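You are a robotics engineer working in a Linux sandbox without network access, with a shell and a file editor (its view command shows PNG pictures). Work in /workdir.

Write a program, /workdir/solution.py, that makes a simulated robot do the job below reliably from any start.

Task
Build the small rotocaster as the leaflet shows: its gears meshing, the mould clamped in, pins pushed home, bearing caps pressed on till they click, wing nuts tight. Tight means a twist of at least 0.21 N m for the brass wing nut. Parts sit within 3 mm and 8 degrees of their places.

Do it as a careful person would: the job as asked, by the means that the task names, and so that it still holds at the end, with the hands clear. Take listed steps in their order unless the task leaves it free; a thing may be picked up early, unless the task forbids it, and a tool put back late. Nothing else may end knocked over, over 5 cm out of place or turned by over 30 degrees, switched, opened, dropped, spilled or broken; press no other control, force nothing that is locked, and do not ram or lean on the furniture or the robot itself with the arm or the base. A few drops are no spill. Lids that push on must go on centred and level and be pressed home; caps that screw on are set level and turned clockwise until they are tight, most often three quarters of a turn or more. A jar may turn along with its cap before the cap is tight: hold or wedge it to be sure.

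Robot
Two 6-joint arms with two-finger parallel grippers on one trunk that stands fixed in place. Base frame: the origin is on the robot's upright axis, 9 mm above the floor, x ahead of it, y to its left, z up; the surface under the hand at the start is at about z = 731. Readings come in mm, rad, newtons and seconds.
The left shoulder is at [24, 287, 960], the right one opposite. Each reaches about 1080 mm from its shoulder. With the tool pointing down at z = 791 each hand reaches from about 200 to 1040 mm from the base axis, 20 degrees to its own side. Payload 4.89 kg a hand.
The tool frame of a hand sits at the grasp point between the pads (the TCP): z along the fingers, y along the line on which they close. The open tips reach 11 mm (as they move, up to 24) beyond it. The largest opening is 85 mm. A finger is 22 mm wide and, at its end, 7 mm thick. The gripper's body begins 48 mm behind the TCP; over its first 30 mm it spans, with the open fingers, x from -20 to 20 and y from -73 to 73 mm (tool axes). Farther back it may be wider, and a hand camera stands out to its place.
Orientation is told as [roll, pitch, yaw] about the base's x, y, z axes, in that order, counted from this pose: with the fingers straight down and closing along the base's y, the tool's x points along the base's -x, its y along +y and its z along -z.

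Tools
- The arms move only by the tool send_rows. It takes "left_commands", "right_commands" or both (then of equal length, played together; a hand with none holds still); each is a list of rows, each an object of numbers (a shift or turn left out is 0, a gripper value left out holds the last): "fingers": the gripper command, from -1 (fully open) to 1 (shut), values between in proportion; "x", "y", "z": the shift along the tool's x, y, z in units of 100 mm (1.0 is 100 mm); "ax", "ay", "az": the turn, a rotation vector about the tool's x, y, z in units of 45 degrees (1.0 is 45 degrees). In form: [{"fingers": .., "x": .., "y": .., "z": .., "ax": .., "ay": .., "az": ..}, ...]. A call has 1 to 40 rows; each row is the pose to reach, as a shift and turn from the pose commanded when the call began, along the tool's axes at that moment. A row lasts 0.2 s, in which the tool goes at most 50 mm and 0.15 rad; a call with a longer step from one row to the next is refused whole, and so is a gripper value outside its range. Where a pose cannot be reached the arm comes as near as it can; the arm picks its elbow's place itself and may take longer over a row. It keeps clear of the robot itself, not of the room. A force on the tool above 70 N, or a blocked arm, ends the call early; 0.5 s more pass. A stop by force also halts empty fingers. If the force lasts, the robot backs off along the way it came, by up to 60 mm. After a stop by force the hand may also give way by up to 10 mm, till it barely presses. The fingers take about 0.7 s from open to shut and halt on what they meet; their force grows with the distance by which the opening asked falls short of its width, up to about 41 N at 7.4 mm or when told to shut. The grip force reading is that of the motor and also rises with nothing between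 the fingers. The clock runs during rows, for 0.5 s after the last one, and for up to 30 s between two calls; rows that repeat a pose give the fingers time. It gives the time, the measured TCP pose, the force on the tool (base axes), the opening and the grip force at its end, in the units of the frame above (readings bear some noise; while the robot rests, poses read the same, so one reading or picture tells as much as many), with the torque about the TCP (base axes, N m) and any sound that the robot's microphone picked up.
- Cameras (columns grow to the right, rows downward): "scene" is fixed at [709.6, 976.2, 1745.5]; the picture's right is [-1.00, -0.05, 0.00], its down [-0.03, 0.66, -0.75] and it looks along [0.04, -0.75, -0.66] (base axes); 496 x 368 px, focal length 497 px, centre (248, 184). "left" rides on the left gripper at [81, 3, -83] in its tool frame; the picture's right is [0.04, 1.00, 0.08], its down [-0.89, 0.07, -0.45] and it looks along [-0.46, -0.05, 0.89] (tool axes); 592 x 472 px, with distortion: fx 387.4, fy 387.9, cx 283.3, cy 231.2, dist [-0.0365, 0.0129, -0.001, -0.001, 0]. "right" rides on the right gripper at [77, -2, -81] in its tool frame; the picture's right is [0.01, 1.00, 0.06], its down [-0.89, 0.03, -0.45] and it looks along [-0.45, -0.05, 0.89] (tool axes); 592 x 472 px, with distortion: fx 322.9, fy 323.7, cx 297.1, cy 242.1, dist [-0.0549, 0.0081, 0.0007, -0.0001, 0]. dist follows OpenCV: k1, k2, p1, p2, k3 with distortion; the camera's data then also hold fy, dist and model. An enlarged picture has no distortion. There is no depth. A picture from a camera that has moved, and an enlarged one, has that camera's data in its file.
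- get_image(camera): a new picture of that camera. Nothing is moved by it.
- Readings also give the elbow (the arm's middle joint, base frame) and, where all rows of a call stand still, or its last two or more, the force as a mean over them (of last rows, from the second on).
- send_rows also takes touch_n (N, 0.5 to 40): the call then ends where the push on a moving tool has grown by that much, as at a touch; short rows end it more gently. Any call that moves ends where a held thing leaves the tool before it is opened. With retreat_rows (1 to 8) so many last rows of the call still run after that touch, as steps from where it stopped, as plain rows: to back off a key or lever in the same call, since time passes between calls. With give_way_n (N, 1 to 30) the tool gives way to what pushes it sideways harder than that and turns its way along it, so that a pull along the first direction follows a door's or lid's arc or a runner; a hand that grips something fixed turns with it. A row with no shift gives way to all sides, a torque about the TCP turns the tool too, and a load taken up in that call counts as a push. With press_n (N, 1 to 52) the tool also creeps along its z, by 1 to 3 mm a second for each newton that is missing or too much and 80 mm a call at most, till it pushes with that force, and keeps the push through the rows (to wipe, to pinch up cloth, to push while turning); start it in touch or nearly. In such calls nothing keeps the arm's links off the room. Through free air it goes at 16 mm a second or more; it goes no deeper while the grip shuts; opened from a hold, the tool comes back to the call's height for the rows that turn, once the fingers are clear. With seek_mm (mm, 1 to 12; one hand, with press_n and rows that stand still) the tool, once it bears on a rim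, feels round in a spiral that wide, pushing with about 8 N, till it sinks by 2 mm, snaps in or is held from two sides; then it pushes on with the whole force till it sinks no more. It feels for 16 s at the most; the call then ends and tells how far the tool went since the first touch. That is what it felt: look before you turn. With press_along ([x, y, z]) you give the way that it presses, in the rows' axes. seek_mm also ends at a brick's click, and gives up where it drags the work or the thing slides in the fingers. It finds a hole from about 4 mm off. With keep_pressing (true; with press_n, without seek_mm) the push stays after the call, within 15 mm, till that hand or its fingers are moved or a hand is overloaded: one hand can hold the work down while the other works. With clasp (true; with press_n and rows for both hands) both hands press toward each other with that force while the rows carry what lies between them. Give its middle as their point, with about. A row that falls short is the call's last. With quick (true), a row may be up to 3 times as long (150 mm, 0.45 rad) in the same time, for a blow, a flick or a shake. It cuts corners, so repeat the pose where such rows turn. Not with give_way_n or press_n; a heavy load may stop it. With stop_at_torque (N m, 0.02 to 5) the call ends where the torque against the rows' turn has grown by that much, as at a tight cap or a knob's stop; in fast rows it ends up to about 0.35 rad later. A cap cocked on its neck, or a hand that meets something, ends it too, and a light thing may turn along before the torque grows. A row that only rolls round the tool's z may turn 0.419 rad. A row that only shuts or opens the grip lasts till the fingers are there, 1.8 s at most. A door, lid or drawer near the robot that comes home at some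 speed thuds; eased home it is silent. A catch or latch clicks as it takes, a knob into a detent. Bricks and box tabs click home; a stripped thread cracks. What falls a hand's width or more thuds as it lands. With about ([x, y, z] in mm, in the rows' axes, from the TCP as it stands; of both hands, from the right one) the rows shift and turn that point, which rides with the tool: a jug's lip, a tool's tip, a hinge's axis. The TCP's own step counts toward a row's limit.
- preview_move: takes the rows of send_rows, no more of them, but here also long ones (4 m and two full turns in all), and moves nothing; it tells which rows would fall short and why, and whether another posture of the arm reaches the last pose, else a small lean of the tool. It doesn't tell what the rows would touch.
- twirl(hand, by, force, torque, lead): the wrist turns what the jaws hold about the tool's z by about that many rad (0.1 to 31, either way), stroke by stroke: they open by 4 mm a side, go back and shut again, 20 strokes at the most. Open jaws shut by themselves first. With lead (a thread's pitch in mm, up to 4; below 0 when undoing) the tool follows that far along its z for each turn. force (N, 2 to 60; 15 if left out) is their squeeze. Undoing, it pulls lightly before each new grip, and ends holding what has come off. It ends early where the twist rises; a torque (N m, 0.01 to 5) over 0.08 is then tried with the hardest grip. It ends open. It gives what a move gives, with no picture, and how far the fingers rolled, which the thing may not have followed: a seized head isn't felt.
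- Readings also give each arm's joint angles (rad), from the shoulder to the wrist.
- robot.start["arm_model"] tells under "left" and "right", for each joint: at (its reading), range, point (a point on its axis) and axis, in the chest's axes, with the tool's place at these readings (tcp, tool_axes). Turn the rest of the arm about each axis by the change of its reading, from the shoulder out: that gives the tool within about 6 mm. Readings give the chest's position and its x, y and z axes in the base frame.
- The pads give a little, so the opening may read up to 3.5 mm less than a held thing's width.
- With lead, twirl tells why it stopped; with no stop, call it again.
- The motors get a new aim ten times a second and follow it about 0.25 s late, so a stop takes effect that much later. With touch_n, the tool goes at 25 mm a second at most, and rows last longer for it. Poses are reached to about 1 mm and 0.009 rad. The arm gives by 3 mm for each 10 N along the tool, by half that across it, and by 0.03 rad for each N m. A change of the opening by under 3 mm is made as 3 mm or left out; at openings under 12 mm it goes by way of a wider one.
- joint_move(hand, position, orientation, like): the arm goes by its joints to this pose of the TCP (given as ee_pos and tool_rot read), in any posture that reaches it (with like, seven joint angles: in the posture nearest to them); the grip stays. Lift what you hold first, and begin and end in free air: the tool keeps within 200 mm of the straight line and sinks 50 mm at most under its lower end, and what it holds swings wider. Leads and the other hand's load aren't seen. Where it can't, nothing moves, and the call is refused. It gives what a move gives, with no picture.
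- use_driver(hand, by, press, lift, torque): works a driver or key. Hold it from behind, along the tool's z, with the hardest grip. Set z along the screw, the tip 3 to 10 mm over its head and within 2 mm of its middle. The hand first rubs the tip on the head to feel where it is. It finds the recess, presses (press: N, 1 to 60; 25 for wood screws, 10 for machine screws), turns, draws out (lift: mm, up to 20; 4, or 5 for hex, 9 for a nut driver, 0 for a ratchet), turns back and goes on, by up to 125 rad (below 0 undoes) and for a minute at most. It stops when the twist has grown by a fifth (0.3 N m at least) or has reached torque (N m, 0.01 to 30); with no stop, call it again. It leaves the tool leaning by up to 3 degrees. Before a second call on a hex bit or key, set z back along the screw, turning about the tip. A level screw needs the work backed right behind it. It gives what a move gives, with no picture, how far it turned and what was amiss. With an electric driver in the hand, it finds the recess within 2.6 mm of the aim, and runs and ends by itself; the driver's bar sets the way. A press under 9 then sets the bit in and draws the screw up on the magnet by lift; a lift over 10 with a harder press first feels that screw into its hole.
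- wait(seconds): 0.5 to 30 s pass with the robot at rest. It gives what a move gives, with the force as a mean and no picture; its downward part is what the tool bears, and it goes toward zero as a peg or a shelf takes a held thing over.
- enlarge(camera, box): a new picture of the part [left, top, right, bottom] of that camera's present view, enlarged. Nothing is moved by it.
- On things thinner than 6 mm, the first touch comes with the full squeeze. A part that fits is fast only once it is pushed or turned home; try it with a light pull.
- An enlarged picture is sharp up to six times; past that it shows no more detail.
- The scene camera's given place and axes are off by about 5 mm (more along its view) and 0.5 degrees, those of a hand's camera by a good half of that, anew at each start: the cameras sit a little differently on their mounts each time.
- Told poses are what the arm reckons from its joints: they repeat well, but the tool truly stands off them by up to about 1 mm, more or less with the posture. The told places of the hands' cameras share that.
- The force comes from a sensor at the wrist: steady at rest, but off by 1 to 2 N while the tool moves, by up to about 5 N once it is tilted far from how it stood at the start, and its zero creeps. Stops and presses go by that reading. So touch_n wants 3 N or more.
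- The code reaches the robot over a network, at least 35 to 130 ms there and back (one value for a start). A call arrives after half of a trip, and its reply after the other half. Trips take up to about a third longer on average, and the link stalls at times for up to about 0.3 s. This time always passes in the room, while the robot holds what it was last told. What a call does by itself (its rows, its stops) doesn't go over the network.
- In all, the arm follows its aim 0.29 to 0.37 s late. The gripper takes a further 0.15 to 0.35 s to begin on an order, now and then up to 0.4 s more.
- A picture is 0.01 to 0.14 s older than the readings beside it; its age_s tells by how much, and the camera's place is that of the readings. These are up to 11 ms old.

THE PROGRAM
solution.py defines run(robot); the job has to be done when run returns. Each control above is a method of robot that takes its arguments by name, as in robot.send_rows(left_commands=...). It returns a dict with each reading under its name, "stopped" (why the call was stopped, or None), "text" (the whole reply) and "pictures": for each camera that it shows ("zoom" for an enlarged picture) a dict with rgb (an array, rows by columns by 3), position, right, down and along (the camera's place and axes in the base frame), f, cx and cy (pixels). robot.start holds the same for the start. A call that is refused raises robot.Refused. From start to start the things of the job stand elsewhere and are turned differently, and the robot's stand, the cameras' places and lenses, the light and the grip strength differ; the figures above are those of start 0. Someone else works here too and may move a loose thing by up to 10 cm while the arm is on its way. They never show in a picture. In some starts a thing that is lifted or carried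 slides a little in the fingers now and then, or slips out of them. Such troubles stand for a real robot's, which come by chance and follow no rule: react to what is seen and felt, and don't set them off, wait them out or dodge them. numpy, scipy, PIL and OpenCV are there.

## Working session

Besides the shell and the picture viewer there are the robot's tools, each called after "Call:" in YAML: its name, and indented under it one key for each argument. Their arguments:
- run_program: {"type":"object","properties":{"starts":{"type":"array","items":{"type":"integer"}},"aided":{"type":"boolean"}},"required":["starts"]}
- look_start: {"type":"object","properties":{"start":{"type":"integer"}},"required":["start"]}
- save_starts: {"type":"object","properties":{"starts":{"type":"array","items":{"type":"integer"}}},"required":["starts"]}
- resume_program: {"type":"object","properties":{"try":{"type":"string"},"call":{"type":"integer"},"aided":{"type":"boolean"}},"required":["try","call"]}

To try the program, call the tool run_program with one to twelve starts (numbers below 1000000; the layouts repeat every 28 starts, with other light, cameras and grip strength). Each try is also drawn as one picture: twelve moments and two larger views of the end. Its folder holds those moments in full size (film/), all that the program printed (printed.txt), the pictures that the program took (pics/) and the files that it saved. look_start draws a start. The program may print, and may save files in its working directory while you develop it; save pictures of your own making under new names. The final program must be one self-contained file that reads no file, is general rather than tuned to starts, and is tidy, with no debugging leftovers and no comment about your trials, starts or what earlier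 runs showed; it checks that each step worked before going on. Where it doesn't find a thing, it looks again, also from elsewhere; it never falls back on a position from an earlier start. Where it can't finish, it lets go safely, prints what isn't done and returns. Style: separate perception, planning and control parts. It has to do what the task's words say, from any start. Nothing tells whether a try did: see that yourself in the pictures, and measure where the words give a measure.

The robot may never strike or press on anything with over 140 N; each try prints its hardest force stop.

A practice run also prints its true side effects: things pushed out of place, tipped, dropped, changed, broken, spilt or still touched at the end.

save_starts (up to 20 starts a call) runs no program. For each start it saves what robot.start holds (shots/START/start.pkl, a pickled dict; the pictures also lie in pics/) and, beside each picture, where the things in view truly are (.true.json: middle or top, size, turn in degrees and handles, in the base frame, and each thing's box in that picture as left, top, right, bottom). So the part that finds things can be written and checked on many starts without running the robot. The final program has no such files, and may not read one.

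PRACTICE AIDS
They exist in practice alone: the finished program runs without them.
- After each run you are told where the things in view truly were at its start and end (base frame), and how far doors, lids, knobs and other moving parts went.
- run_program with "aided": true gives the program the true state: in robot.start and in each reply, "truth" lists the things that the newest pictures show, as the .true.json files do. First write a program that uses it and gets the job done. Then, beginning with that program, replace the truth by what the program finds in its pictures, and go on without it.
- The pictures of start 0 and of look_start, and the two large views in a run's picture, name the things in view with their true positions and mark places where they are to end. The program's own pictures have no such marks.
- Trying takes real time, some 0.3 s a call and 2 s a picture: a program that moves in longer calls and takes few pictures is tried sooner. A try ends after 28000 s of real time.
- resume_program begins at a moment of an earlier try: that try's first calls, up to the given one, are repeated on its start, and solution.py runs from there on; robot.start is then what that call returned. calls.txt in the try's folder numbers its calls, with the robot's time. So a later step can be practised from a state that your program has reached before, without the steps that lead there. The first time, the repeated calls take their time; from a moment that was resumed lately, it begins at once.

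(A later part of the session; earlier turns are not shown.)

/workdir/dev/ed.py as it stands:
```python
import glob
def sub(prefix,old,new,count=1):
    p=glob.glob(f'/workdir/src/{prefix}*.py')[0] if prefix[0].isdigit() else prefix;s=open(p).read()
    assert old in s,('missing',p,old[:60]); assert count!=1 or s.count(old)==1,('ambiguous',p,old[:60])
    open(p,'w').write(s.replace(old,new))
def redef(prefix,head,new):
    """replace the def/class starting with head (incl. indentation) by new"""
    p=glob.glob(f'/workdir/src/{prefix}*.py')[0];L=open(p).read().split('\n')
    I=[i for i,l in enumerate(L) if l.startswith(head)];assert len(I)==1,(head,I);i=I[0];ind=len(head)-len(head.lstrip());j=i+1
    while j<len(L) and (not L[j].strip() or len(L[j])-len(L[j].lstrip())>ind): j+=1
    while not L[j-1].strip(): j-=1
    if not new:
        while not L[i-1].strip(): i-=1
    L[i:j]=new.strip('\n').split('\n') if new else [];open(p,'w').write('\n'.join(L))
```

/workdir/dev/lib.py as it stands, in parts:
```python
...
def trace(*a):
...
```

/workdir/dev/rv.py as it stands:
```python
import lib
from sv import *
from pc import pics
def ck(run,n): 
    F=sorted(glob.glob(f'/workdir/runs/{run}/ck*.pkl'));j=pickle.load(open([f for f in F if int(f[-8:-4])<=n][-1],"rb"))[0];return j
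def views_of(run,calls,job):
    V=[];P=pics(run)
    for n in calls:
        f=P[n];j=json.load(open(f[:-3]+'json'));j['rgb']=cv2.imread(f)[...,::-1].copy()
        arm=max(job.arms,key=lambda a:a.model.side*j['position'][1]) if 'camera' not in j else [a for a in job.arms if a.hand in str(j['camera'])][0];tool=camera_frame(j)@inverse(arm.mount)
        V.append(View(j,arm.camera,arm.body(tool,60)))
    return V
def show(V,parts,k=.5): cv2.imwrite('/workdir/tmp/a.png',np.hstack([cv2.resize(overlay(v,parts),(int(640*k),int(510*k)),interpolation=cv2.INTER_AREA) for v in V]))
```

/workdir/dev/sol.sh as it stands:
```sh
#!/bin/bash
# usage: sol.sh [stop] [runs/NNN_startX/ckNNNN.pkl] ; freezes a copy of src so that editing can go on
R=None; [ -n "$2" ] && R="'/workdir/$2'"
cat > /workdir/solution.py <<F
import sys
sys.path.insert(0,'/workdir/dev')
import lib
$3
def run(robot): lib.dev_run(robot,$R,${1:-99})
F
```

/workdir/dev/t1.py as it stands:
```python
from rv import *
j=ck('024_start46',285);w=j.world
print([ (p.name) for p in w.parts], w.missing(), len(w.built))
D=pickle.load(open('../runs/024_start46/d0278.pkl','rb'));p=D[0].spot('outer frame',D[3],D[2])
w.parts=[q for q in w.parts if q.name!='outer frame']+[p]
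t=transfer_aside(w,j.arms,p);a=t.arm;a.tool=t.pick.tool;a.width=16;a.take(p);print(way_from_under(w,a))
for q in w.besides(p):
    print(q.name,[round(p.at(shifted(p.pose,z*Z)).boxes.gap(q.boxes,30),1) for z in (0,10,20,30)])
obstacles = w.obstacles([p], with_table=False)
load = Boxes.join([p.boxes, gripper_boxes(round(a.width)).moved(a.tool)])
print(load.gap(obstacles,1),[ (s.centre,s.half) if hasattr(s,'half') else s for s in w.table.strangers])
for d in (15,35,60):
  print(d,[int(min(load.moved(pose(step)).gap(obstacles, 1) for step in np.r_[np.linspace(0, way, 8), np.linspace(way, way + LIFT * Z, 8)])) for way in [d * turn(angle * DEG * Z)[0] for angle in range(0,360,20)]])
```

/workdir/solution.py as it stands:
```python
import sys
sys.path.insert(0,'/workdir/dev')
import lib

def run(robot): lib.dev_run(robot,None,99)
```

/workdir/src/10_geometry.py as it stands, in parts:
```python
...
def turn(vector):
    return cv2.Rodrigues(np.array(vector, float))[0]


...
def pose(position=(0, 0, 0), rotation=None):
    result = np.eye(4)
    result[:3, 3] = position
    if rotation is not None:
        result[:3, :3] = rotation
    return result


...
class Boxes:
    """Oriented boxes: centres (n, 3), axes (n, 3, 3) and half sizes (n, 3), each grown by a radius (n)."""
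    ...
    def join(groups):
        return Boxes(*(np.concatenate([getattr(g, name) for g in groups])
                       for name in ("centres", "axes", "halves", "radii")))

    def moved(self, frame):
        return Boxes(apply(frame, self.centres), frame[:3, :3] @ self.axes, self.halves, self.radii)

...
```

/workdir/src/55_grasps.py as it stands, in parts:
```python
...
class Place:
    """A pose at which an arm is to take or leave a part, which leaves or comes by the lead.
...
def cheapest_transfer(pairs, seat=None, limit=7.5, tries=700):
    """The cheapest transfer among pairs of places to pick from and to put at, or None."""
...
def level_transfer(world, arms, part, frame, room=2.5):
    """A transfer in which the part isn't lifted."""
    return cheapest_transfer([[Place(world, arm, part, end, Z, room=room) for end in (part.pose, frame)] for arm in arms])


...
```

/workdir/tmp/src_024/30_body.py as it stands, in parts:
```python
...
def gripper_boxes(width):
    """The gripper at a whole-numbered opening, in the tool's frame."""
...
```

```bash
cd /workdir/dev && export OMP_NUM_THREADS=1 OPENBLAS_NUM_THREADS=1 && python3 - <<'E'
from ed import *
redef('55','def way_from_under','''
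def way_from_under(world, arm):
    """The shortest shift along the table after which the held part can be lifted without catching on anything."""
    obstacles = world.obstacles([arm.held], with_table=False)
    load = Boxes.join([arm.held.boxes, gripper_boxes(round(arm.width)).moved(arm.tool)])
    enough = min(load.gap(obstacles, 1), -1) - 1

    def room(way):
        steps = np.r_[np.linspace(0, way, 8), np.linspace(way, way + LIFT * Z, 8)]
        return min(enough, *(load.moved(pose(step)).gap(obstacles, 1) for step in steps))

    ways = [0 * X] + [distance * turn(angle * DEG * Z)[0] for distance in (15, 35, 60) for angle in range(0, 360, 20)]
    return ways[0] if room(ways[0]) == enough else max(ways, key=room)
''')
E
python3 t1.py | sed -n 3p; cat det1.py det2.py; (time python3 det1.py 0 2 3 6 11 12 > ../tmp/d1.txt) 2>&1 | grep real & (python3 det1.py 14 16 20 22 25 27 > ../tmp/d2.txt); wait; cat ../tmp/d1.txt ../tmp/d2.txt | cut -c1-200
```

```text
[-45.96  38.57   0.  ]
import lib
from sv import *
for s in (list(map(int,sys.argv[1:])) or STARTS):
    t0=time.time();V,M=survey(s);T=true_parts(s);w=World(list(M.values()),V)
    e=[min([norm(p.centre-t.centre) for p in w.parts if p.name==t.name] or [999]) for t in T]
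    print(s,w.missing(),T[np.argmax(e)].name,round(max(e),1),round(w.scale,4),round(time.time()-t0),flush=True)
    pickle.dump((w,M),open(f'../tmp/world{s}.pkl','wb'))
# det2.py run...: redo the survey's detection from a run's pictures
from rv import *
for run in sys.argv[1:]:
    job=pickle.load(open(sorted(glob.glob(f'../runs/{run}/ck*.pkl'))[1],'rb'))[0];old=job.world
    calls=sorted(pics(run))[:22];V=[]
    for a in job.arms: a.camera=Camera()
    for k,n in enumerate(calls):
        f=pics(run)[n];j=json.load(open(f[:-3]+'json'));j['rgb']=cv2.imread(f)[...,::-1].copy();V.append((j,job.arms[k%2]))
    W=[]
    for k in range(0,22,2):
        B=Boxes.join([a.body(camera_frame(j)@inverse(a.mount),85) for j,a in V[k:k+2]])
        W+=[View(j,a.camera,B) for j,a in V[k:k+2]]
    F=lib.find_standing
    def spy(blank,*a,**k):
        r=F(blank,*a,**k);print(' ',blank.name,[(round(q,2),p.centre[:2].round().tolist()) for q,p in r][:4]);return r
    if os.environ.get('V'): lib.find_standing=spy
    w=World([a.camera for a in job.arms],W);lib.find_standing=F
    print(run,'missing',w.missing(),'was',old.missing(),flush=True)
    pickle.dump((w,W),open(f'../tmp/det_{run}.pkl','wb'))
real	2m27.757s
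[0] plug 303.8 274.03
[0] plug -12.77 30.12
[0] plug 9.0 -9.23
[0] plug -111.79 -84.42
[0] plug -91.18 -55.98
[0] plug -169.97 -115.98
[0] plug 306.8 273.03
[0] plug -158.82 -147.08
[0] plug -16.78 -50.35
[0] plug -36.8 -57.92
[0] plug 266.04 293.52
[0] plug -162.81 -181.87
[0] plug -182.28 -210.85
[0] plug -161.78 -181.89
[0] plug -19.78 -61.35
[0] plug -180.8 -206.86
[0] plug -6.93 28.12
[0] plug 12.86 -7.72
[0] plug -116.35 -78.41
[0] plug -83.39 -51.99
[0] plug -160.29 -111.95
[0] plug 298.57 272.02
[0] plug -145.71 -144.56
0 [] short cap 1.3 0.9755 23
[0] plug 259.81 216.2
2 [] pin 2.0 0.9775 23
[0] plug 486.23 392.66
3 [] long cap 1.3 0.9624 27
[0] plug 417.62 320.17
6 [] upright 0.9 1.0352 33
[0] plug 424.3 339.4
11 [] upright 1.6 0.9692 20
[0] plug 325.62 240.4
12 [] rest 1.8 1.0357 22
[0] plug 464.03 379.31
14 [] rest 1.0 1.0448 27
[0] plug 380.02 310.55
16 [] short cap 1.5 0.93 32
[0] plug 214.0 193.34
20 [] long cap 2.1 1.0468 26
[0] plug 368.54 291.67
22 [] short cap 1.3 0.9401 26
[0] plug 228.95 158.69
25 [] pin 2.9 0.9395 23
[0] plug 399.53 320.57
27 [] short cap 1.3 0.9887 21
```

```bash
cd /workdir && cat src/45_search.py
```

```text
# ======================================================================================================================
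# Perception: colours, finding the parts and mapping the table
# ======================================================================================================================

# Each material's tints lie about a line in (red less green, green less blue): its ends, its width, and the least
# and most lightness against the table's.
TINTS = {
    "pine": ((0.04, 0.12), (0.14, 0.31), 0.085, -0.7, 9), "beech": ((0.2, 0.26), (0.36, 0.42), 0.125, -1, 9),
    "steel": ((0, -0.02), (0, 0.05), 0.08, -0.5, 9), "white": ((0, 0), (0.02, 0.05), 0.08, -0.3, 9),
    "black": ((-0.04, -0.17), (0, 0.02), 0.09, -9, 0.05), "brass": ((0.12, 0.47), (0.48, 0.88), 0.2, -9, 9),
    "orange": ((0.52, 0.47), (0.76, 1), 0.18, -9, 9), "yellow": ((0.15, 0.57), (0.33, 1), 0.17, -0.7, 9),
    "red": ((0.7, 0), (1.5, 0.03), 0.25, -9, 9), "blue": ((-0.27, -0.35), (-0.42, -0.75), 0.2, -9, 9),
}
LEVEL_DOUBT = (10, 10, 0.02, 1e-5, 1e-5, 0.3)


def tints(colours):
    lightness = colours.mean(-1) + 3
    red, green, blue = np.moveaxis(colours, -1, 0) / lightness
    return np.stack([red - green, green - blue, np.log(lightness)], -1)


def learn_colours(camera, views):
    """Takes white from the lightest pixels and the table's colour from the greenish ones."""
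    colours = np.concatenate([view.pyramid[2].reshape(-1, 3) for view in views if view.camera is camera])
    colours = colours[colours.max(1) < 250]
    white = np.median(colours[colours.min(1) >= np.percentile(colours.min(1), 97)], 0)
    camera.white = white / white.mean()
    seen = tints(colours / camera.white)
    greenness = seen[:, 1] - 3 * seen[:, 0]
    camera.table = np.median(seen[greenness > np.percentile(greenness, 60)], 0)


def likeness(colours, camera, material):
    """How well colours go with a material, from 0 to 1."""
    seen = tints(colours / camera.white)
    table = (0.7 * camera.table[:2], 1.3 * camera.table[:2], 0.07, -9, 9)
    start, end, width, darkest, lightest = TINTS.get(material, table)
    offset, line = seen[..., :2] - np.float32(start), np.float32(end) - np.float32(start)
    offset -= np.clip(offset @ line / (line @ line), 0, 1)[..., None] * line
    lightness = seen[..., 2] - camera.table[2]
    misfit = dot(offset, offset) / width ** 2 + ((lightness - np.clip(lightness, darkest, lightest)) / 0.25) ** 2
    return 1 / (1 + misfit ** 2)


def likeness_image(view, material):
    if material not in view.likenesses:
        view.likenesses[material] = np.uint8(255 * likeness(view.pyramid[0], view.camera, material))
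    return view.likenesses[material].astype(np.float32) / 255


def face_likenesses(part, views, parts, only=None):
    """For each material of the part that is in view, how well its faces show it, and a weight."""
    points, normals, materials = part.shape.faces
    points, normals = apply(part.pose, points + 0.3 * normals), normals @ part.pose[:3, :3].T
    values = {material: [] for material in set(materials)}
    for view in views:
        seen = (dot(normals, unit(view.eye - points)) > 0.3) & ((materials == only) | (only is None))
        seen[seen] = view.sees(points[seen], {part, *parts})
        colours = sample(view.pyramid[0], view.project(points[seen]))
        for material in set(materials[seen]):
            values[material].extend(likeness(colours[materials[seen] == material], view.camera, material))
    return np.array([(np.mean(group), np.sqrt(len(group))) for group in values.values() if group]).reshape(-1, 2).T


def colour_match(part, views, parts):
    likenesses, weights = face_likenesses(part, views, parts)
    return likenesses @ weights / (weights.sum() + 1e-9)


def colour_evidence(part, views, parts, only=None):
    likenesses, weights = face_likenesses(part, views, parts, only)
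    return (likenesses - 0.35) @ weights


def open_pixels(view, parts):
    """A mask of the pixels that show neither the robot nor one of the parts."""
    mask = np.ones(view.rgb.shape[:2], np.float32)
    corners = Boxes.join([view.screens] + [part.boxes for part in parts]).corners
    ahead = apply(inverse(view.frame), corners)[..., 2] > 15
    for pixels, keep in zip(view.project(corners), ahead):
        if keep.sum() > 3:
            cv2.fillConvexPoly(mask, cv2.convexHull(np.int32(pixels[keep].round())), 0)
    return cv2.erode(mask, np.ones((5, 5)))


@dataclass
class Grid:
    """Square cells over a level area; rows run along x and columns along y."""
    low: np.ndarray
    high: np.ndarray
    cell: float

    @property
    def size(self):
        return tuple(int(n) for n in (self.high - self.low) / self.cell)

    def position(self, index):
        return self.low + self.cell * np.asarray(index, float)

    def index(self, points):
        return np.int32(np.round((points[..., :2] - self.low) / self.cell))

    def warp(self, view, image, height):
        """The image as it falls on the grid at a height."""
        optics = np.array([[view.focal, 0, view.middle[0]], [0, view.focal, view.middle[1]], [0, 0, 1]])
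        plane = np.array([[0, self.cell, self.low[0]], [self.cell, 0, self.low[1]], [0, 0, height], [0, 0, 1]])
        mapping = optics @ inverse(view.frame)[:3] @ plane
        warped = cv2.warpPerspective(image, mapping, self.size[::-1], flags=cv2.INTER_LINEAR | cv2.WARP_INVERSE_MAP)
        rows, columns = np.ogrid[:self.size[0], :self.size[1]]
        return warped * (mapping[2, 0] * columns + mapping[2, 1] * rows + mapping[2, 2] > 0)


def laid_down(part, rotation, position):
    """The part turned as given, with its middle over a position and its lowest point at that height."""
    frame = pose(position - rotation @ part.shape.centre, rotation)
    return part.at(shifted(frame, (position[2] + part.at(frame).boxes.reach(-Z)) * Z))


def stencil(part, cell):
    """The height of the part's broadest top, and a kernel that favours its cut there and an empty rim around it."""
    points, normals, materials = part.shape.faces
    tops = (normals @ part.pose[2, :3] > 0.9) & (materials == part.shape.material)
    height = np.median(apply(part.pose, points[tops if tops.mean() > 0.03 else slice(None)])[:, 2]) - 1.5
    rim = int(np.clip(part.shape.radius / 5, 6, 14) / cell) + 1
    steps = np.arange(-int(part.shape.radius / cell) - rim, int(part.shape.radius / cell) + rim + 1) * cell
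    plane = np.stack(np.meshgrid(steps, steps, [height], indexing="ij"), -1).reshape(-1, 3)
    inside = np.float32(part.shape.contains(apply(inverse(part.pose), plane), part.shape.material))
    inside = inside.reshape(len(steps), -1)
    around = cv2.dilate(inside, cv2.getStructuringElement(cv2.MORPH_ELLIPSE, (2 * rim + 1,) * 2)) - inside
    return height, inside / inside.sum() - 0.8 * around / around.sum()


def agreed(grid, height, masks, image_of):
    """For each cell at a height, how well all views that see it agree on a likeness."""
    count = sum(grid.warp(view, mask, height) for view, mask in masks.items())
    total = sum(grid.warp(view, mask * np.log1p(np.clip(8 * image_of(view) - 0.7, 0, 5)), height)
                for view, mask in masks.items())
    return np.expm1((total + 0.08) / (count + 0.1)) / 5


def likely_places(blank, floor, area, masks):
    """Yields the best places for a part that stands upright, by where its foot and top may be."""
    grid = Grid(*area, max(1.5, 0.75 * blank.kind.spacing))
    height, kernel = stencil(laid_down(blank, np.eye(3), floor * Z), grid.cell)
    shown = agreed(grid, height, masks, lambda view: likeness_image(view, blank.shape.material))
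    if height > floor + 30:
        shown = np.minimum(shown, agreed(grid, floor + 3, masks, lambda view: 1 - likeness_image(view, "table")))
    best, best_yaw = np.zeros((2, *grid.size), np.float32)
    for yaw in np.arange(0, 360, 4 if blank.shape.radius > 55 else 10):
        spin = cv2.getRotationMatrix2D((len(kernel) // 2,) * 2, float(yaw), 1)
        scores = cv2.filter2D(shown, -1, cv2.warpAffine(kernel, spin, kernel.shape), borderType=cv2.BORDER_CONSTANT)
        best_yaw[scores > best] = yaw * DEG
        best = np.maximum(best, scores)
    for _ in range(3 + 3 * blank.kind.count):
        peak = np.unravel_index(best.argmax(), best.shape)
        if best[peak] > 0.2:
            yield laid_down(blank, turn(best_yaw[peak] * Z), np.r_[grid.position(peak), floor])
        cv2.circle(best, (int(peak[1]), int(peak[0])), int(max(15, blank.shape.radius / 3) / grid.cell), 0, -1)


def quarter_turns(part):
    """The part turned about the upright line through the middle of its main material."""
    points, _, materials = part.shape.faces
    middle = apply(part.pose, points[materials == part.shape.material].mean(0))
    return [part.at(nudged(part.pose, np.r_[0, 0, 0, k * np.pi / 2 * Z], middle)) for k in range(4)]


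def facing(views, part, most=8):
    """The nearest of the views that show the part."""
    showing = [view for view in views if view.sees(np.r_[part.corners, part.centre[None]], []).mean() > 0.3]
    return sorted(showing, key=lambda view: norm(view.eye - part.centre) / view.focal)[:most]


def plug_checked(part, views, known):
    """The mould with its plug at the end that shows one; any other part as it is."""
    if part.name != "mould":
        return part
    ways, evidence = [part, part.at(part.turned(part.pose, HALF_TURN))], []
    for way in ways:
        fit([guess := Guess([way], [1e-5] * 6)], views, known, [1.2])
        evidence.append(guess.evidence + 2 * colour_evidence(way, views, known, only="black"))
    trace("plug", *evidence)
    return ways[int(evidence[1] > evidence[0] + 8)]


def fitted(part, views, known, scale_doubt=1e-9):
    """A copy of the part, fitted to the views on the level, with the quality of that fit: (quality, part)."""
    part = part.at(part.pose)
    guess = Guess([part], LEVEL_DOUBT)
    fit([guess], views, known, np.geomspace(np.clip(part.shape.radius / 14, 4, 14), 1.2, 6), scale_doubt=scale_doubt)
    part = plug_checked(part, views, known)
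    return guess.agreement * colour_match(part, views, known), part


def fitted_nearby(part, views, known, scale_doubt=1e-9):
    """Fits the part from where it is and, while that leaves doubt, from places round about."""
    quality, part = fitted(part, views, known, scale_doubt)
    last = 0.03
    while last + 0.05 < quality < 0.6:
        last = quality
        steps = [np.r_[mm * axis, 0, 0, 0] for axis in part.pose[:3, :3].T if abs(axis[2]) < 0.5 for mm in (9, -9)]
        steps += [np.r_[0, 0, 0, side * 0.25 * Z] for side in (-1, 0, 1)]
        quality, part = max((fitted(part.at(nudged(part.pose, step, part.centre)), views, known, scale_doubt)
                             for step in steps), key=lambda entry: entry[0])
    return quality, part


def best_fit(part, views, known, scale_doubt=1e-9):
    """Fits the part from its best quarter turn."""
    views = facing(views, part)
    part = max(quarter_turns(part), key=lambda turned: colour_evidence(turned, views, known))
    return fitted_nearby(part, views, known, scale_doubt)


def guesses_in_hand(part, tool):
    """Yields guesses, with how far to look for their edges, for a part that may have slid between the fingers."""
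    slides = sorted(itertools.product((0, -9, 9), (0, 9, -6, 18), (0, -0.25, 0.25, -0.5, 0.5)),
                    key=lambda slide: norm(np.multiply(slide, (1, 0.7, 30))))
    small = [(0, 0, 0), *(side * row for row in np.diag([2.5, 2.5, 0.06]) for side in SIDES)]
    for count, (across, along, angle) in enumerate(small + slides):
        step = np.r_[tool[:3, :3] @ (across, 0, along), angle * tool[:3, 1]]
        guess = Guess([part.at(nudged(part.pose, step, apply(tool, 15 * Z)))], (6, 1, 6, 0.02, 0.2, 0.02), tool[:3, :3])
        yield guess, 2 if count < len(small) else np.clip(part.shape.radius / 6, 3, 10)


def guesses_in_seat(part, seat, host):
    """Yields guesses, with how far to look for their edges, for a part that has been left in its seat."""
    doubt = (0.5, 0.5, 3, 0.01, 0.01, 0.3) if seat.name == "wing nut" else (2, 2, 2, 0.1, 0.1, 0.1)
    home = part.nearest_pose(seat.poses(part, host))
    for count in range(150):
        off = DICE.uniform(-1, 1, 6) * np.minimum(seat.play, 1.6) * (count > 1)
        short = DICE.uniform(0, seat.depth + 2) * (count > 15 and count % 4 > 0)
        frame = shifted(home @ small_pose(off), -short * seat.direction(host))
        yield Guess([part.at(frame)], doubt), (2, 4, 6)[count % 3]


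def best_guess(guesses, views, known, floor):
    """Fits guesses for one part in turn till one is good enough, and gives the best one's pose."""
    best = (-1, None)
    for count, (guess, span) in enumerate(guesses):
        fit([guess], views, known, np.geomspace(span, 0.8, 9), floor)
        quality = guess.agreement * (0.5 + 0.5 * colour_match(guess.parts[0], views, known))
        best = max(best, (quality, guess.parts[0].pose), key=lambda entry: entry[0])
        if count > 6 and best[0] > 0.8 - count / 300:
            break
    return best[1]


def find_standing(blank, count, floor, table, views, known, scale_doubt=1e-9):
    """What may be so many parts like the blank that stand upright on the table, as (quality, part), best first."""
    masks = {view: open_pixels(view, known) for view in views}
    places = likely_places(blank, floor, (table.grid.low, table.grid.high), masks)
    found = []
    for part in [part for part in places if table.holds(part.centre)][:8]:
        sure = [other for quality, other in found if quality > 0.6]
        if len(sure) < count and all(part.boxes.gap(other.boxes) > 0 for other in sure):
            found.append(best_fit(part, views, known + sure, scale_doubt))
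    return sorted(found, key=lambda entry: -entry[0])


class TableMap:
    """Where the table is bare, and boxes around whatever else stands on it besides the parts."""

    def __init__(self, area, floor, views, parts):
        self.grid = Grid(*area, 5.0)
        bare = np.max([self.grid.warp(view, likeness_image(view, "table"), floor) for view in views], 0) > 0.5
        seen = np.max([self.grid.warp(view, open_pixels(view, parts), floor) for view in views], 0) > 0.5
        _, labels, stats, _ = cv2.connectedComponentsWithStats(
            cv2.morphologyEx(np.uint8(bare), cv2.MORPH_OPEN, np.ones((5, 5))))
        outline = cv2.convexHull(cv2.findNonZero(np.uint8(labels == 1 + stats[1:, cv2.CC_STAT_AREA].argmax())))
        self.top = cv2.fillConvexPoly(np.zeros(bare.shape, np.uint8), outline, 1)
        strange = cv2.morphologyEx(np.uint8(self.top & seen & ~bare & ~self.covered(parts, 30)), cv2.MORPH_OPEN,
                                   np.ones((5, 5)))
        self.room = cv2.distanceTransform(self.top & ~strange, cv2.DIST_L2, 3) * self.grid.cell
        self.strangers = list(self._boxes_around(strange, floor))

    def covered(self, parts, margin):
        mask = np.zeros(self.grid.size, np.uint8)
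        for part in parts:
            cv2.fillConvexPoly(mask, cv2.convexHull(self.grid.index(part.corners)[:, ::-1].copy()), 1)
        return cv2.distanceTransform(1 - mask, cv2.DIST_L2, 3) <= margin / self.grid.cell

    def _boxes_around(self, mask, floor, strip=8):
        for column in range(0, mask.shape[1], strip):
            for left, top, width, height, _ in cv2.connectedComponentsWithStats(mask[:, column:column + strip])[2][1:]:
                low = self.grid.position((top - 0.5, column + left - 0.5))
                high = low + self.grid.cell * np.array([height, width])
                yield box((low[0], high[0]), (low[1], high[1]), (floor, floor + min(320, 1.5 * (high[0] - low[0]))))

    def _cells(self, points):
        return tuple(np.moveaxis(np.clip(self.grid.index(points), 0, np.subtract(self.grid.size, 1)), -1, 0))

    def holds(self, point):
        return bool(self.top[self._cells(point)])

    def spread_places(self):
        """Places that, looked at in turn, show all of the table that is within reach."""
        places = [np.array([x, y]) for x in (700.0, 950.0) for y in range(-750, 751, 250)]
        return sorted(filter(self.holds, places), key=lambda place: abs(place[1]))

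    def room_at(self, points):
        """The least distance of the points from the table's edge and from strange things."""
        return self.room[self._cells(points)].min(-1)
```

```bash
cd /workdir && cat src/46_strays.py; sed -n '/^class Guess/,$p' src/40_views.py
```

```text
# ======================================================================================================================
# Perception: finding what has been moved or has fallen, however it lies
# ======================================================================================================================

DIRECTIONS = 8
MATERIALS = list(TINTS)
CUBE_TURNS = Rotation.create_group("O").as_matrix()


class Clues:
    """What a view shows that the known things don't explain: patches of colour, and edges of each direction."""

    def __init__(self, view, world, known):
        self.view, self.known = view, known
        self.depth, labels = self._render(world)
        self.colours = np.float32([self._news(labels, material) for material in MATERIALS])
        self.distances = self._edge_distances(world)
        self.usual_distances = np.array([cv2.blur(image, (31, 31)) for image in self.distances])

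    def _render(self, world):
        """For each pixel, the depth and the number of the thing that is known to be there."""
        view, groups = self.view, [self.view.screens, *(part.boxes for part in self.known)]
        boxes, numbers = Boxes.join(groups), np.repeat(2 + np.arange(len(groups)), [len(g.radii) for g in groups])
        pixels = np.stack(np.meshgrid(*(np.arange(1, count, 3) for count in view.size)), -1)
        hits = []
        for rays in np.array_split(view.rays(pixels.reshape(-1, 2)), 60):
            near, far, _, _ = boxes.crossings(view.eye, view.eye + rays, 1.5)
            near = np.where((near < far) & (near > 0), near, np.inf)
            ground = view.eye + rays * (world.floor - view.eye[2]) / np.minimum(rays[:, 2:], -0.01)
            labels = np.where(near.min(1) < np.inf, numbers[near.argmin(1)], world.table.room_at(ground[:, None]) > 0)
            hits.append(np.c_[near.min(1), labels])
        hits = np.float32(np.concatenate(hits)).reshape(pixels.shape)
        depth, labels = cv2.split(cv2.resize(hits, view.size.tolist(), interpolation=cv2.INTER_NEAREST_EXACT))
        return np.pad(depth[1:-1, 1:-1], 1), labels.astype(int)

    def _news(self, labels, material):
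        """How much each pixel speaks for a new thing of the material; little where a known thing looks alike."""
        image = likeness_image(self.view, material)
        usual = np.bincount(labels.ravel(), image.ravel() > 0.4) / (np.bincount(labels.ravel()) + 1)
        return np.minimum(2.5 * image - 0.8, np.maximum(1 - 1.5 * usual, 0.15)[labels])

    def _edge_distances(self, world):
        """For each direction and pixel, how far the nearest unexplained edge is."""
        view = self.view
        edges = cv2.Canny(np.uint8(view.pyramid[0]), 18, 40, L2gradient=True)
        for part in self.known:
            points, tangents = visible_edges(view, part, self.known, world.floor - 10)
            ends = np.stack([points + side * 0.6 * part.shape.spacing * tangents for side in SIDES], 1)
            cv2.polylines(edges, list(np.int32(view.project(apply(part.pose, ends)).round())), False, 0, 3)
        across, down = (cv2.Sobel(view.pyramid[0], -1, *order) for order in ((1, 0), (0, 1)))
        doubled = np.arctan2(-2 * dot(across, down), dot(down, down) - dot(across, across))
        others = [(edges == 0) | (np.cos(doubled - 2 * np.pi * k / DIRECTIONS) < 0.75) for k in range(DIRECTIONS)]
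        return np.array([cv2.distanceTransform(np.uint8(mask), cv2.DIST_L2, 3).clip(0, 99) for mask in others])

    def _cells(self, local):
        """The rows and columns of points (3, ...) in the camera's axes, and whether they are in open view."""
        pixels = local[:2] * (self.view.focal / np.maximum(local[2], 1))
        column, row = (np.clip(pixels[k] + float(self.view.middle[k] + 0.5), 0, int(self.view.size[k]) - 1).astype(int)
                       for k in range(2))
        return row, column, (local[2] > 50) & (local[2] < self.depth[row, column] + 4)

    def promise(self, points, material):
        """How well points could lie on a new thing of the material."""
        row, column, seen = self._cells(apply(inverse(self.view.frame), points).T)
        colour = self.colours[MATERIALS.index(material)].clip(0) * (1 + 3 * (self.distances.min(0) < 3))
        return np.where(seen, colour[row, column], 0.05)

    def support(self, frames, faces, edges, slack):
        """How much the view speaks for a shape at each of many poses, with its edges off by some mm at the most."""
        frames = np.float32(inverse(self.view.frame) @ frames)
        rows, sight = frames[:, :3].transpose(1, 0, 2), -unit(dot(frames[:, :3, :3].mT, frames[:, None, :3, 3]))

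        points, normals, materials = faces
        row, column, seen = self._cells(rows[..., :3] @ points.T + rows[..., 3:])
        by_colour = np.mean(seen * np.maximum(sight @ normals.T, 0) * self.colours[materials, row, column], 1)

        points, first, second = np.split(edges, 3, axis=1)
        local, along = rows[..., :3] @ points.T + rows[..., 3:], rows[..., :3] @ cross(first, second).T
        row, column, seen = self._cells(local)
        seen &= np.maximum(sight @ first.T, sight @ second.T) > 0
        angles = np.arctan2(*(along[k] * local[2] - along[2] * local[k] for k in (1, 0)))
        cell = np.rint(angles * (DIRECTIONS / np.pi)).astype(int) % DIRECTIONS, row, column
        reach = np.minimum(float(slack * self.view.focal) / np.maximum(local[2], 1), self.usual_distances[cell]) + 1.5
        return 4 * by_colour + 2 * np.mean(seen * np.maximum(0.75 - self.distances[cell] / reach, -0.25), 1)


def random_poses(shape, clues, area, floor, count=60000):
    """Poses at which the shape touches promising spots; half of them are level in one way or another."""
    spots = np.c_[DICE.uniform(*area, (10 ** 6, 2)), floor + 230 * DICE.random(10 ** 6) ** 1.5]
    promise = np.prod([clue.promise(spots, shape.material) for clue in clues], 0) + 1e-12
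    frames = np.tile(np.eye(4), (count, 1, 1))
    frames[:, :3, :3] = Rotation.random(count, DICE).as_matrix()
    frames[::2, :3, :3] = turns(DICE.uniform(0, np.pi, (count // 2, 1)) * Z) @ DICE.choice(CUBE_TURNS, count // 2)
    touches = DICE.choice(shape.faces[0][shape.faces[2] == shape.material], (count, 1))
    frames[:, :3, 3] = DICE.choice(spots, count, p=promise / promise.sum()) - dot(frames[:, :3, :3], touches)
    return frames


def varied(shape, frames, rotations, shifts=0):
    """Each of the shape's poses (n), turned about its middle and shifted in several ways (m or n, m): (n, m, 4, 4)."""
    middle, changes = shape.faces[0].mean(0), np.tile(np.eye(4), (*rotations.shape[:-2], 1, 1))
    changes[..., :3, :3], changes[..., :3, 3] = rotations, middle - rotations @ middle + shifts
    return np.array(frames)[:, None] @ changes


def likely_poses(shape, frames, clues, floor, freedom=1):
    """The poses that the clues speak for most, the best first: the best of those given, bettered by random steps."""
    points, normals, materials = shape.faces
    numbers = np.array([MATERIALS.index(material) for material in materials])

    def support(frames, samples, slack):
        frames[:, 2, 3] = np.maximum(frames[:, 2, 3], floor - (frames[:, 2, :3] @ shape.edges[::5, :3].T).min(1))
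        face, edge = (np.linspace(0, len(rows) - 1, samples).astype(int) for rows in (points, shape.edges))
        faces, edges = (np.float32(points[face]), np.float32(normals[face]), numbers[face]), shape.edges[edge, :9]
        return np.concatenate([sum(clue.support(some, faces, np.float32(edges), slack) for clue in clues)
                               for some in np.array_split(frames, len(frames) // 1000 + 1)])

    frames = frames.reshape(-1, 4, 4)
    scores = support(frames, 32, shape.radius / 6)
    for count, spread in zip(np.geomspace(400, 24, 14).astype(int), np.geomspace(0.25, 0.025, 14)):
        steps = DICE.normal(0, spread, (count, 30, 6)) * np.linspace(0, 1, 30)[:, None] * freedom
        frames = frames[np.argsort(-scores)[:count]]
        trials = varied(shape, frames, turns(steps[..., 3:]), shape.radius * steps[..., :3] / 2)
        scores = support(trials.reshape(-1, 4, 4), 80, shape.radius * spread / 1.5).reshape(count, -1)
        frames, scores = trials[np.arange(count), scores.argmax(1)], scores.max(1)
    return frames[np.argsort(-scores)]


def fitted_freely(part, views, known, floor):
    """A copy of the part, fitted to the views in all six ways: (quality of the fit, edges in view, part)."""
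    part = part.at(part.pose)
    guess = Guess([part], (8, 8, 8, 0.2, 0.2, 0.2))
    fit([guess], views, known, np.geomspace(np.clip(part.shape.radius / 12, 3, 10), 1.2, 9), floor)
    part = plug_checked(part, views, known)
    return guess.agreement * colour_match(part, views, known), guess.sought / len(part.shape.edges), part


def best_free_fit(part, frames, views, known, floor):
    """The best fit from among the poses, and from all quarter turns of the best: (quality, edges in view, part)."""
    for _ in range(2):
        best = max((fitted_freely(part.at(frame), views, known, floor) for frame in frames),
                   key=lambda entry: entry[0] * entry[1] ** 0.25)
        frames = varied(part.shape, [best[2].pose], CUBE_TURNS)[0]
    return best
class Guess:
    """Parts that move as one, and how far they may be from where they are believed: (x, y, z, turns), along axes."""

    def __init__(self, parts, doubt, axes=np.eye(3)):
        self.parts = parts
        self.start = parts[0].pose
        spread = np.kron(np.eye(2), axes)
        self.stiffness = spread @ np.diag(1 / np.square(doubt)) @ spread.T
        self.matched, self.sought = 0.0, 0

    @property
    def pivot(self):
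        return self.parts[0].centre

    @property
    def moved(self):
        return difference(self.parts[0].pose, self.start, self.parts[0].shape.centre)

    @property
    def agreement(self):
        """The share of the edges in view that were found where the fit puts them."""
        return self.matched / (self.sought + 4)

    @property
    def evidence(self):
        """How much the edges in view speak for the guess, or against it."""
        return self.matched - 0.5 * self.sought

    def nudge(self, step):
        pivot = self.pivot
        for part in self.parts:
            part.pose = nudged(part.pose, step, pivot)


def fit(guesses, views, parts, spans, floor=None, cameras=None, scale_doubt=1e-9):
    """Moves the guesses till their edges lie on those in the views, looking ever less far for them.

    The parts may hide them. Cameras, given with their doubts, and the kit's scale can be fitted along with them.
    """
    cameras = cameras or {}
    place = {unknown: np.arange(6) + 6 * k for k, unknown in enumerate([*guesses, *cameras])}
    size = 6 * len(place) + 1
    first_errors = {camera: camera.error for camera in cameras}
    for count, span in enumerate(spans):
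        if count % 3 == 0:
            edges = [(guess, part, part.scale, view, *visible_edges(view, part, parts, floor))
                     for guess in guesses for part in guess.parts for view in views]
        matrix, vector = np.zeros((size, size)), np.zeros(size)
        matrix[-1, -1] = scale_doubt ** -2
        for guess in guesses:
            matrix[np.ix_(place[guess], place[guess])] = guess.stiffness
            vector[place[guess]] = -guess.stiffness @ guess.moved
            guess.matched, guess.sought = 0.0, 0
        for camera, doubt in cameras.items():
            matrix[place[camera], place[camera]] = 1 / np.square(doubt)
            vector[place[camera]] = (first_errors[camera] - camera.error) / np.square(doubt)
        for guess, part, scale, view, points, tangents in edges:
            if len(points) < 3:
                continue
            points, frame = apply(part.pose, points * part.scale / scale), view.frame
            normals, gaps, weights = measure_edges(view, points, tangents @ part.pose[:3, :3].T, span)
            slopes = [normals, cross(points - guess.pivot, normals), dot(normals, points - part.pose[:3, 3])[:, None]]
            columns = [*place[guess], size - 1]
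            if view.camera in cameras:
                slopes += [-normals @ frame[:3, :3], -cross(points - frame[:3, 3], normals) @ frame[:3, :3]]
                columns += list(place[view.camera])
            pixel = norm(part.centre - frame[:3, 3]) / view.focal
            guess.matched += np.sum((np.abs(gaps) < 0.3 + 0.6 * pixel) & (weights > 0.15))
            guess.sought += len(gaps)
            noise = np.hypot(span / 3, 0.4 * pixel)
            weights = weights / (1 + (gaps / noise) ** 2) ** 2 / max(noise, 0.4) ** 2
            slopes = np.hstack(slopes)
            matrix[np.ix_(columns, columns)] += slopes.T @ (slopes * weights[:, None])
            vector[columns] += slopes.T @ (weights * gaps)
        step = np.linalg.solve(matrix, vector)
        for guess in guesses:
            guess.nudge(step[place[guess]])
            for part in guess.parts:
                part.scale *= 1 + round(step[-1], 6)
        for camera in cameras:
            camera.error = camera.error + step[place[camera]]


def matched_rays(views):
    """Specks that two views share: the views' numbers (n, 2), the rays in the cameras' axes (n, 2, 3) and colours."""
    finder = cv2.SIFT_create(nfeatures=900, contrastThreshold=0.012)
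    specks = [finder.detectAndCompute(cv2.cvtColor(view.rgb, cv2.COLOR_RGB2GRAY), None) for view in views]
    pixels = [np.array([speck.pt for speck in found]) - 0.25 for found, _ in specks]
    pairs, rays, colours = [], [], []
    for a, b in itertools.combinations([k for k in range(len(views)) if len(pixels[k]) > 5], 2):
        for best, second in cv2.BFMatcher().knnMatch(specks[a][1], specks[b][1], k=2):
            if best.distance < 0.7 * second.distance:
                ends = ((views[a], pixels[a][best.queryIdx]), (views[b], pixels[b][best.trainIdx]))
                pairs.append((a, b))
                rays.append([np.r_[(pixel - view.middle) / view.focal, 1] for view, pixel in ends])
                colours.append(views[a].pyramid[1][int(ends[0][1][1] / 2), int(ends[0][1][0] / 2)])
    return np.array(pairs), unit(np.array(rays)), np.array(colours)


def calibrate(camera, views):
    """Sets the camera's error so that the rays to shared specks meet, and gives the specks' places and colours."""
    views = [view for view in views if view.camera is camera]
    pairs, rays, colours = matched_rays(views)
    told = np.array([view.told for view in views])

    def lines(error):
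        frames = (told @ small_pose(error))[pairs]
        return frames[..., :3, 3], np.einsum("nkij,nkj->nki", frames[..., :3, :3], rays)

    def misses(error):
        eyes, ways = lines(error)
        across = unit(eyes[:, 0] - eyes[:, 1])
        planes = cross(across[:, None], ways)
        return 400 * dot(planes[:, 0], ways[:, 1]) / norm(planes).mean(1)

    near = np.abs(misses(camera.error)) < 20
    for noise in (6, 2, 0.7, 0.3):
        camera.error = least_squares(lambda error: misses(error)[near], camera.error, loss="cauchy", f_scale=noise,
                                     x_scale=(1, 1, 1, 0.005, 0.005, 0.005)).x
    eyes, ways = lines(camera.error)
    normal = cross(ways[:, 0], ways[:, 1])
    depth = dot(cross(eyes[:, 1] - eyes[:, 0], ways[:, 1]), normal) / dot(normal, normal)
    good = (np.abs(misses(camera.error)) < 1) & (norm(normal) > 0.15)
    return (eyes[:, 0] + depth[:, None] * ways[:, 0])[good], colours[good]
```

```bash
cd /workdir && export OMP_NUM_THREADS=1 OPENBLAS_NUM_THREADS=1 && python3 dev/build.py tmp/built.py; cat dev/build.py; cd dev; cat plan1.py; time python3 plan1.py 2 3 | tail -5 | cut -c1-300; free -m
```

```text
long 122 return cheapest_transfer([[Place(world, arm, part, end, Z, room=room) 
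unused name centre 179
unused name is_rod 184
unused name is_rough 185
unused name alike 355
unused name hides_its_top 357
unused name backing 518
unused name play 519
unused name widths 1761
unused name is_pick 1846
unused name widths 1851
unused name shown 1453
unused name shown 1458
unused name before 1516
unused __getitem__
unused name free 2330
2917 lines
# concatenates src into solution.py without the traces
import ast,glob,sys
text='\n\n\n'.join(open(f).read().strip('\n') for f in sorted(glob.glob('/workdir/src/*.py')))+'\n'
drop=set()
for n in ast.walk(ast.parse(text)):
    if isinstance(n,ast.Expr) and isinstance(n.value,ast.Call) and getattr(n.value.func,'id','')=='trace': drop|=set(range(n.lineno-1,n.end_lineno))
L=[l for i,l in enumerate(text.split('\n')) if i not in drop];text='\n'.join(L)
compile(text,'solution.py','exec');assert 'trace("' not in text
for i,l in enumerate(L):
    if len(l)>120: print('long',len(l),l.strip()[:70])
T=ast.parse(text);used={n.id for n in ast.walk(T) if isinstance(n,ast.Name) and isinstance(n.ctx,ast.Load)}|{n.attr for n in ast.walk(T) if isinstance(n,ast.Attribute) and isinstance(n.ctx,ast.Load)}
for n in ast.walk(T):
    if isinstance(n,(ast.FunctionDef,ast.ClassDef)) and n.name not in used and n.name not in('run','__init__'): print('unused',n.name)
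    if isinstance(n,ast.alias) and (n.asname or n.name) not in used: print('unused import',n.name)
    if isinstance(n,(ast.FunctionDef,ast.Module)):
        N=[m for m in ast.walk(n) if isinstance(m,ast.Name)];U={m.id for m in N if isinstance(m.ctx,ast.Load)}
        for m in N:
            if isinstance(m.ctx,ast.Store) and m.id not in U and m.id!='_': print('unused name',m.id,m.lineno)
open(sys.argv[1] if len(sys.argv)>1 else '/workdir/solution.py','w').write(text);print(len(L),'lines')
# offline dry run of the job's planning, with a stand-in for the fitter
import lib
from sv import *
class R: pass
lib.MOST_SETBACKS_IN_A_ROW=0
def world_of(s):
    if os.path.exists(f'../tmp/world{s}.pkl'): return pickle.load(open(f'../tmp/world{s}.pkl','rb'))[0]
    S=glob.glob(f'/workdir/runs/008_start{s}/survey.pkl')
    if not S: return None
    w=World.__new__(World);w.parts=true_parts(s)
    O=pickle.load(open('../tmp/col.pkl','rb'))[s];w.parts=[Part(n,w.parts[0].scale,p) for n,_,p in O[1]];w.floor=np.median([-p.boxes.reach(-Z) for p in w.parts])
    for p in w.parts: p.pose=laid_down(p,turn(np.arctan2(p.pose[1,0],p.pose[0,0])*Z),np.r_[p.centre[:2],w.floor]).pose
    M={h:Camera(O[2][h]) for h in HANDS};V=[View(p,M[p['hand']],Boxes.join([gripper_boxes(85).moved(tool_of(p['read'],h)) for h in HANDS])) for p in pickle.load(open(S[0],'rb'))]
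    for c in M.values(): learn_colours(c,V)
    w.table=TableMap(WORK_AREA,w.floor,V,w.parts);w.base=[p for p in w.parts if p.name=='base'][0];w.built={};w.lost=[];w.site=None
    w.base.pose=max(w.base.same_poses(w.base.pose),key=lambda f:f[1,0]);return w
def d(t): return f'{t.arm.hand[0]}{t.cost:.1f}/{np.arccos(-t.pick.tool[2,2]*.99999)/DEG:.0f}'+('s' if t.grasp.skews else '')

def dry(w,arms,tag):
    t0=time.time();w.moved=[];L=[];lib.trace=lambda *a:L.append(f'{a[-1]:.0f}');site=choose_site(w,arms);t1=time.time();N=lib.next_transfer;T=[]
    def spy(w,a,s):
        t=N(w,a,s)
        T.append('FAIL '+s.name if not t else (f'{s.name[:2]}:{d(t)}' if t.cost>3.5 else t.arm.hand[0]) if t.seat else f'[{t.part.name[:4]}'+(' '+d(t) if t.cost>3 else '')+(' over' if t.put.cost==0 else '')+']')
        if not t: pickle.dump(w,open(f'../tmp/fail{tag}.pkl','wb'))
        return t
    lib.next_transfer=spy;rehearse(w,arms,site);lib.next_transfer=N
    print(tag,'/'.join(L),site[:2,3],f'{np.arctan2(site[1,0],site[0,0])/DEG:.0f}',''.join(T),round(t1-t0),'s',flush=True)
if __name__=='__main__':
  for s in sys.argv[1:]:
    if not s.isdigit():
        j=pickle.load(open(sorted(glob.glob(f'../runs/{s}/ck*.pkl'))[1],'rb'))[0];dry(j.world,j.arms,s);continue
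    w=world_of(int(s))
    if w: r=R();r.start=pickle.load(open(f'../shots/{s}/start.pkl','rb'));dry(w,Rig(r).arms,s)
2 39/53/38 [800.  75.] 95 [pin][long r3.2/20][shor][wing][base][upri][rest r8.2/30s][long]rrl[pin l3.8/0]rrrllrrlrrllrl 38 s
3 21/22/1006/31 [760.   0.] 85 [clam][pin][pin][long][long][shor][base][wing]rrlrrrllrrllrrrll 30 s
               total        used        free      shared  buff/cache   available
Mem:            3984         337        3349          13         539        3647
Swap:              0           0           0
real	1m31.297s
user	1m31.213s
sys	0m0.048s
```

```bash
cd /workdir/dev && python3 - <<'E'
from ed import *
sub('55','''    return cheapest_transfer([[Place(world, arm, part, end, Z, room=room) for end in (part.pose, frame)] for arm in arms])
''','''    pairs = [[Place(world, arm, part, end, Z, room=room) for end in (part.pose, frame)] for arm in arms]
    return cheapest_transfer(pairs)
''')
sub('45','''    trace("plug", *evidence)
''','')
E
cd /workdir && dev/sol.sh && cat solution.py && rm -rf tmp/src_025 && cp -r src tmp/src_025
```

```text
import sys
sys.path.insert(0,'/workdir/dev')
import lib

def run(robot): lib.dev_run(robot,None,99)
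```

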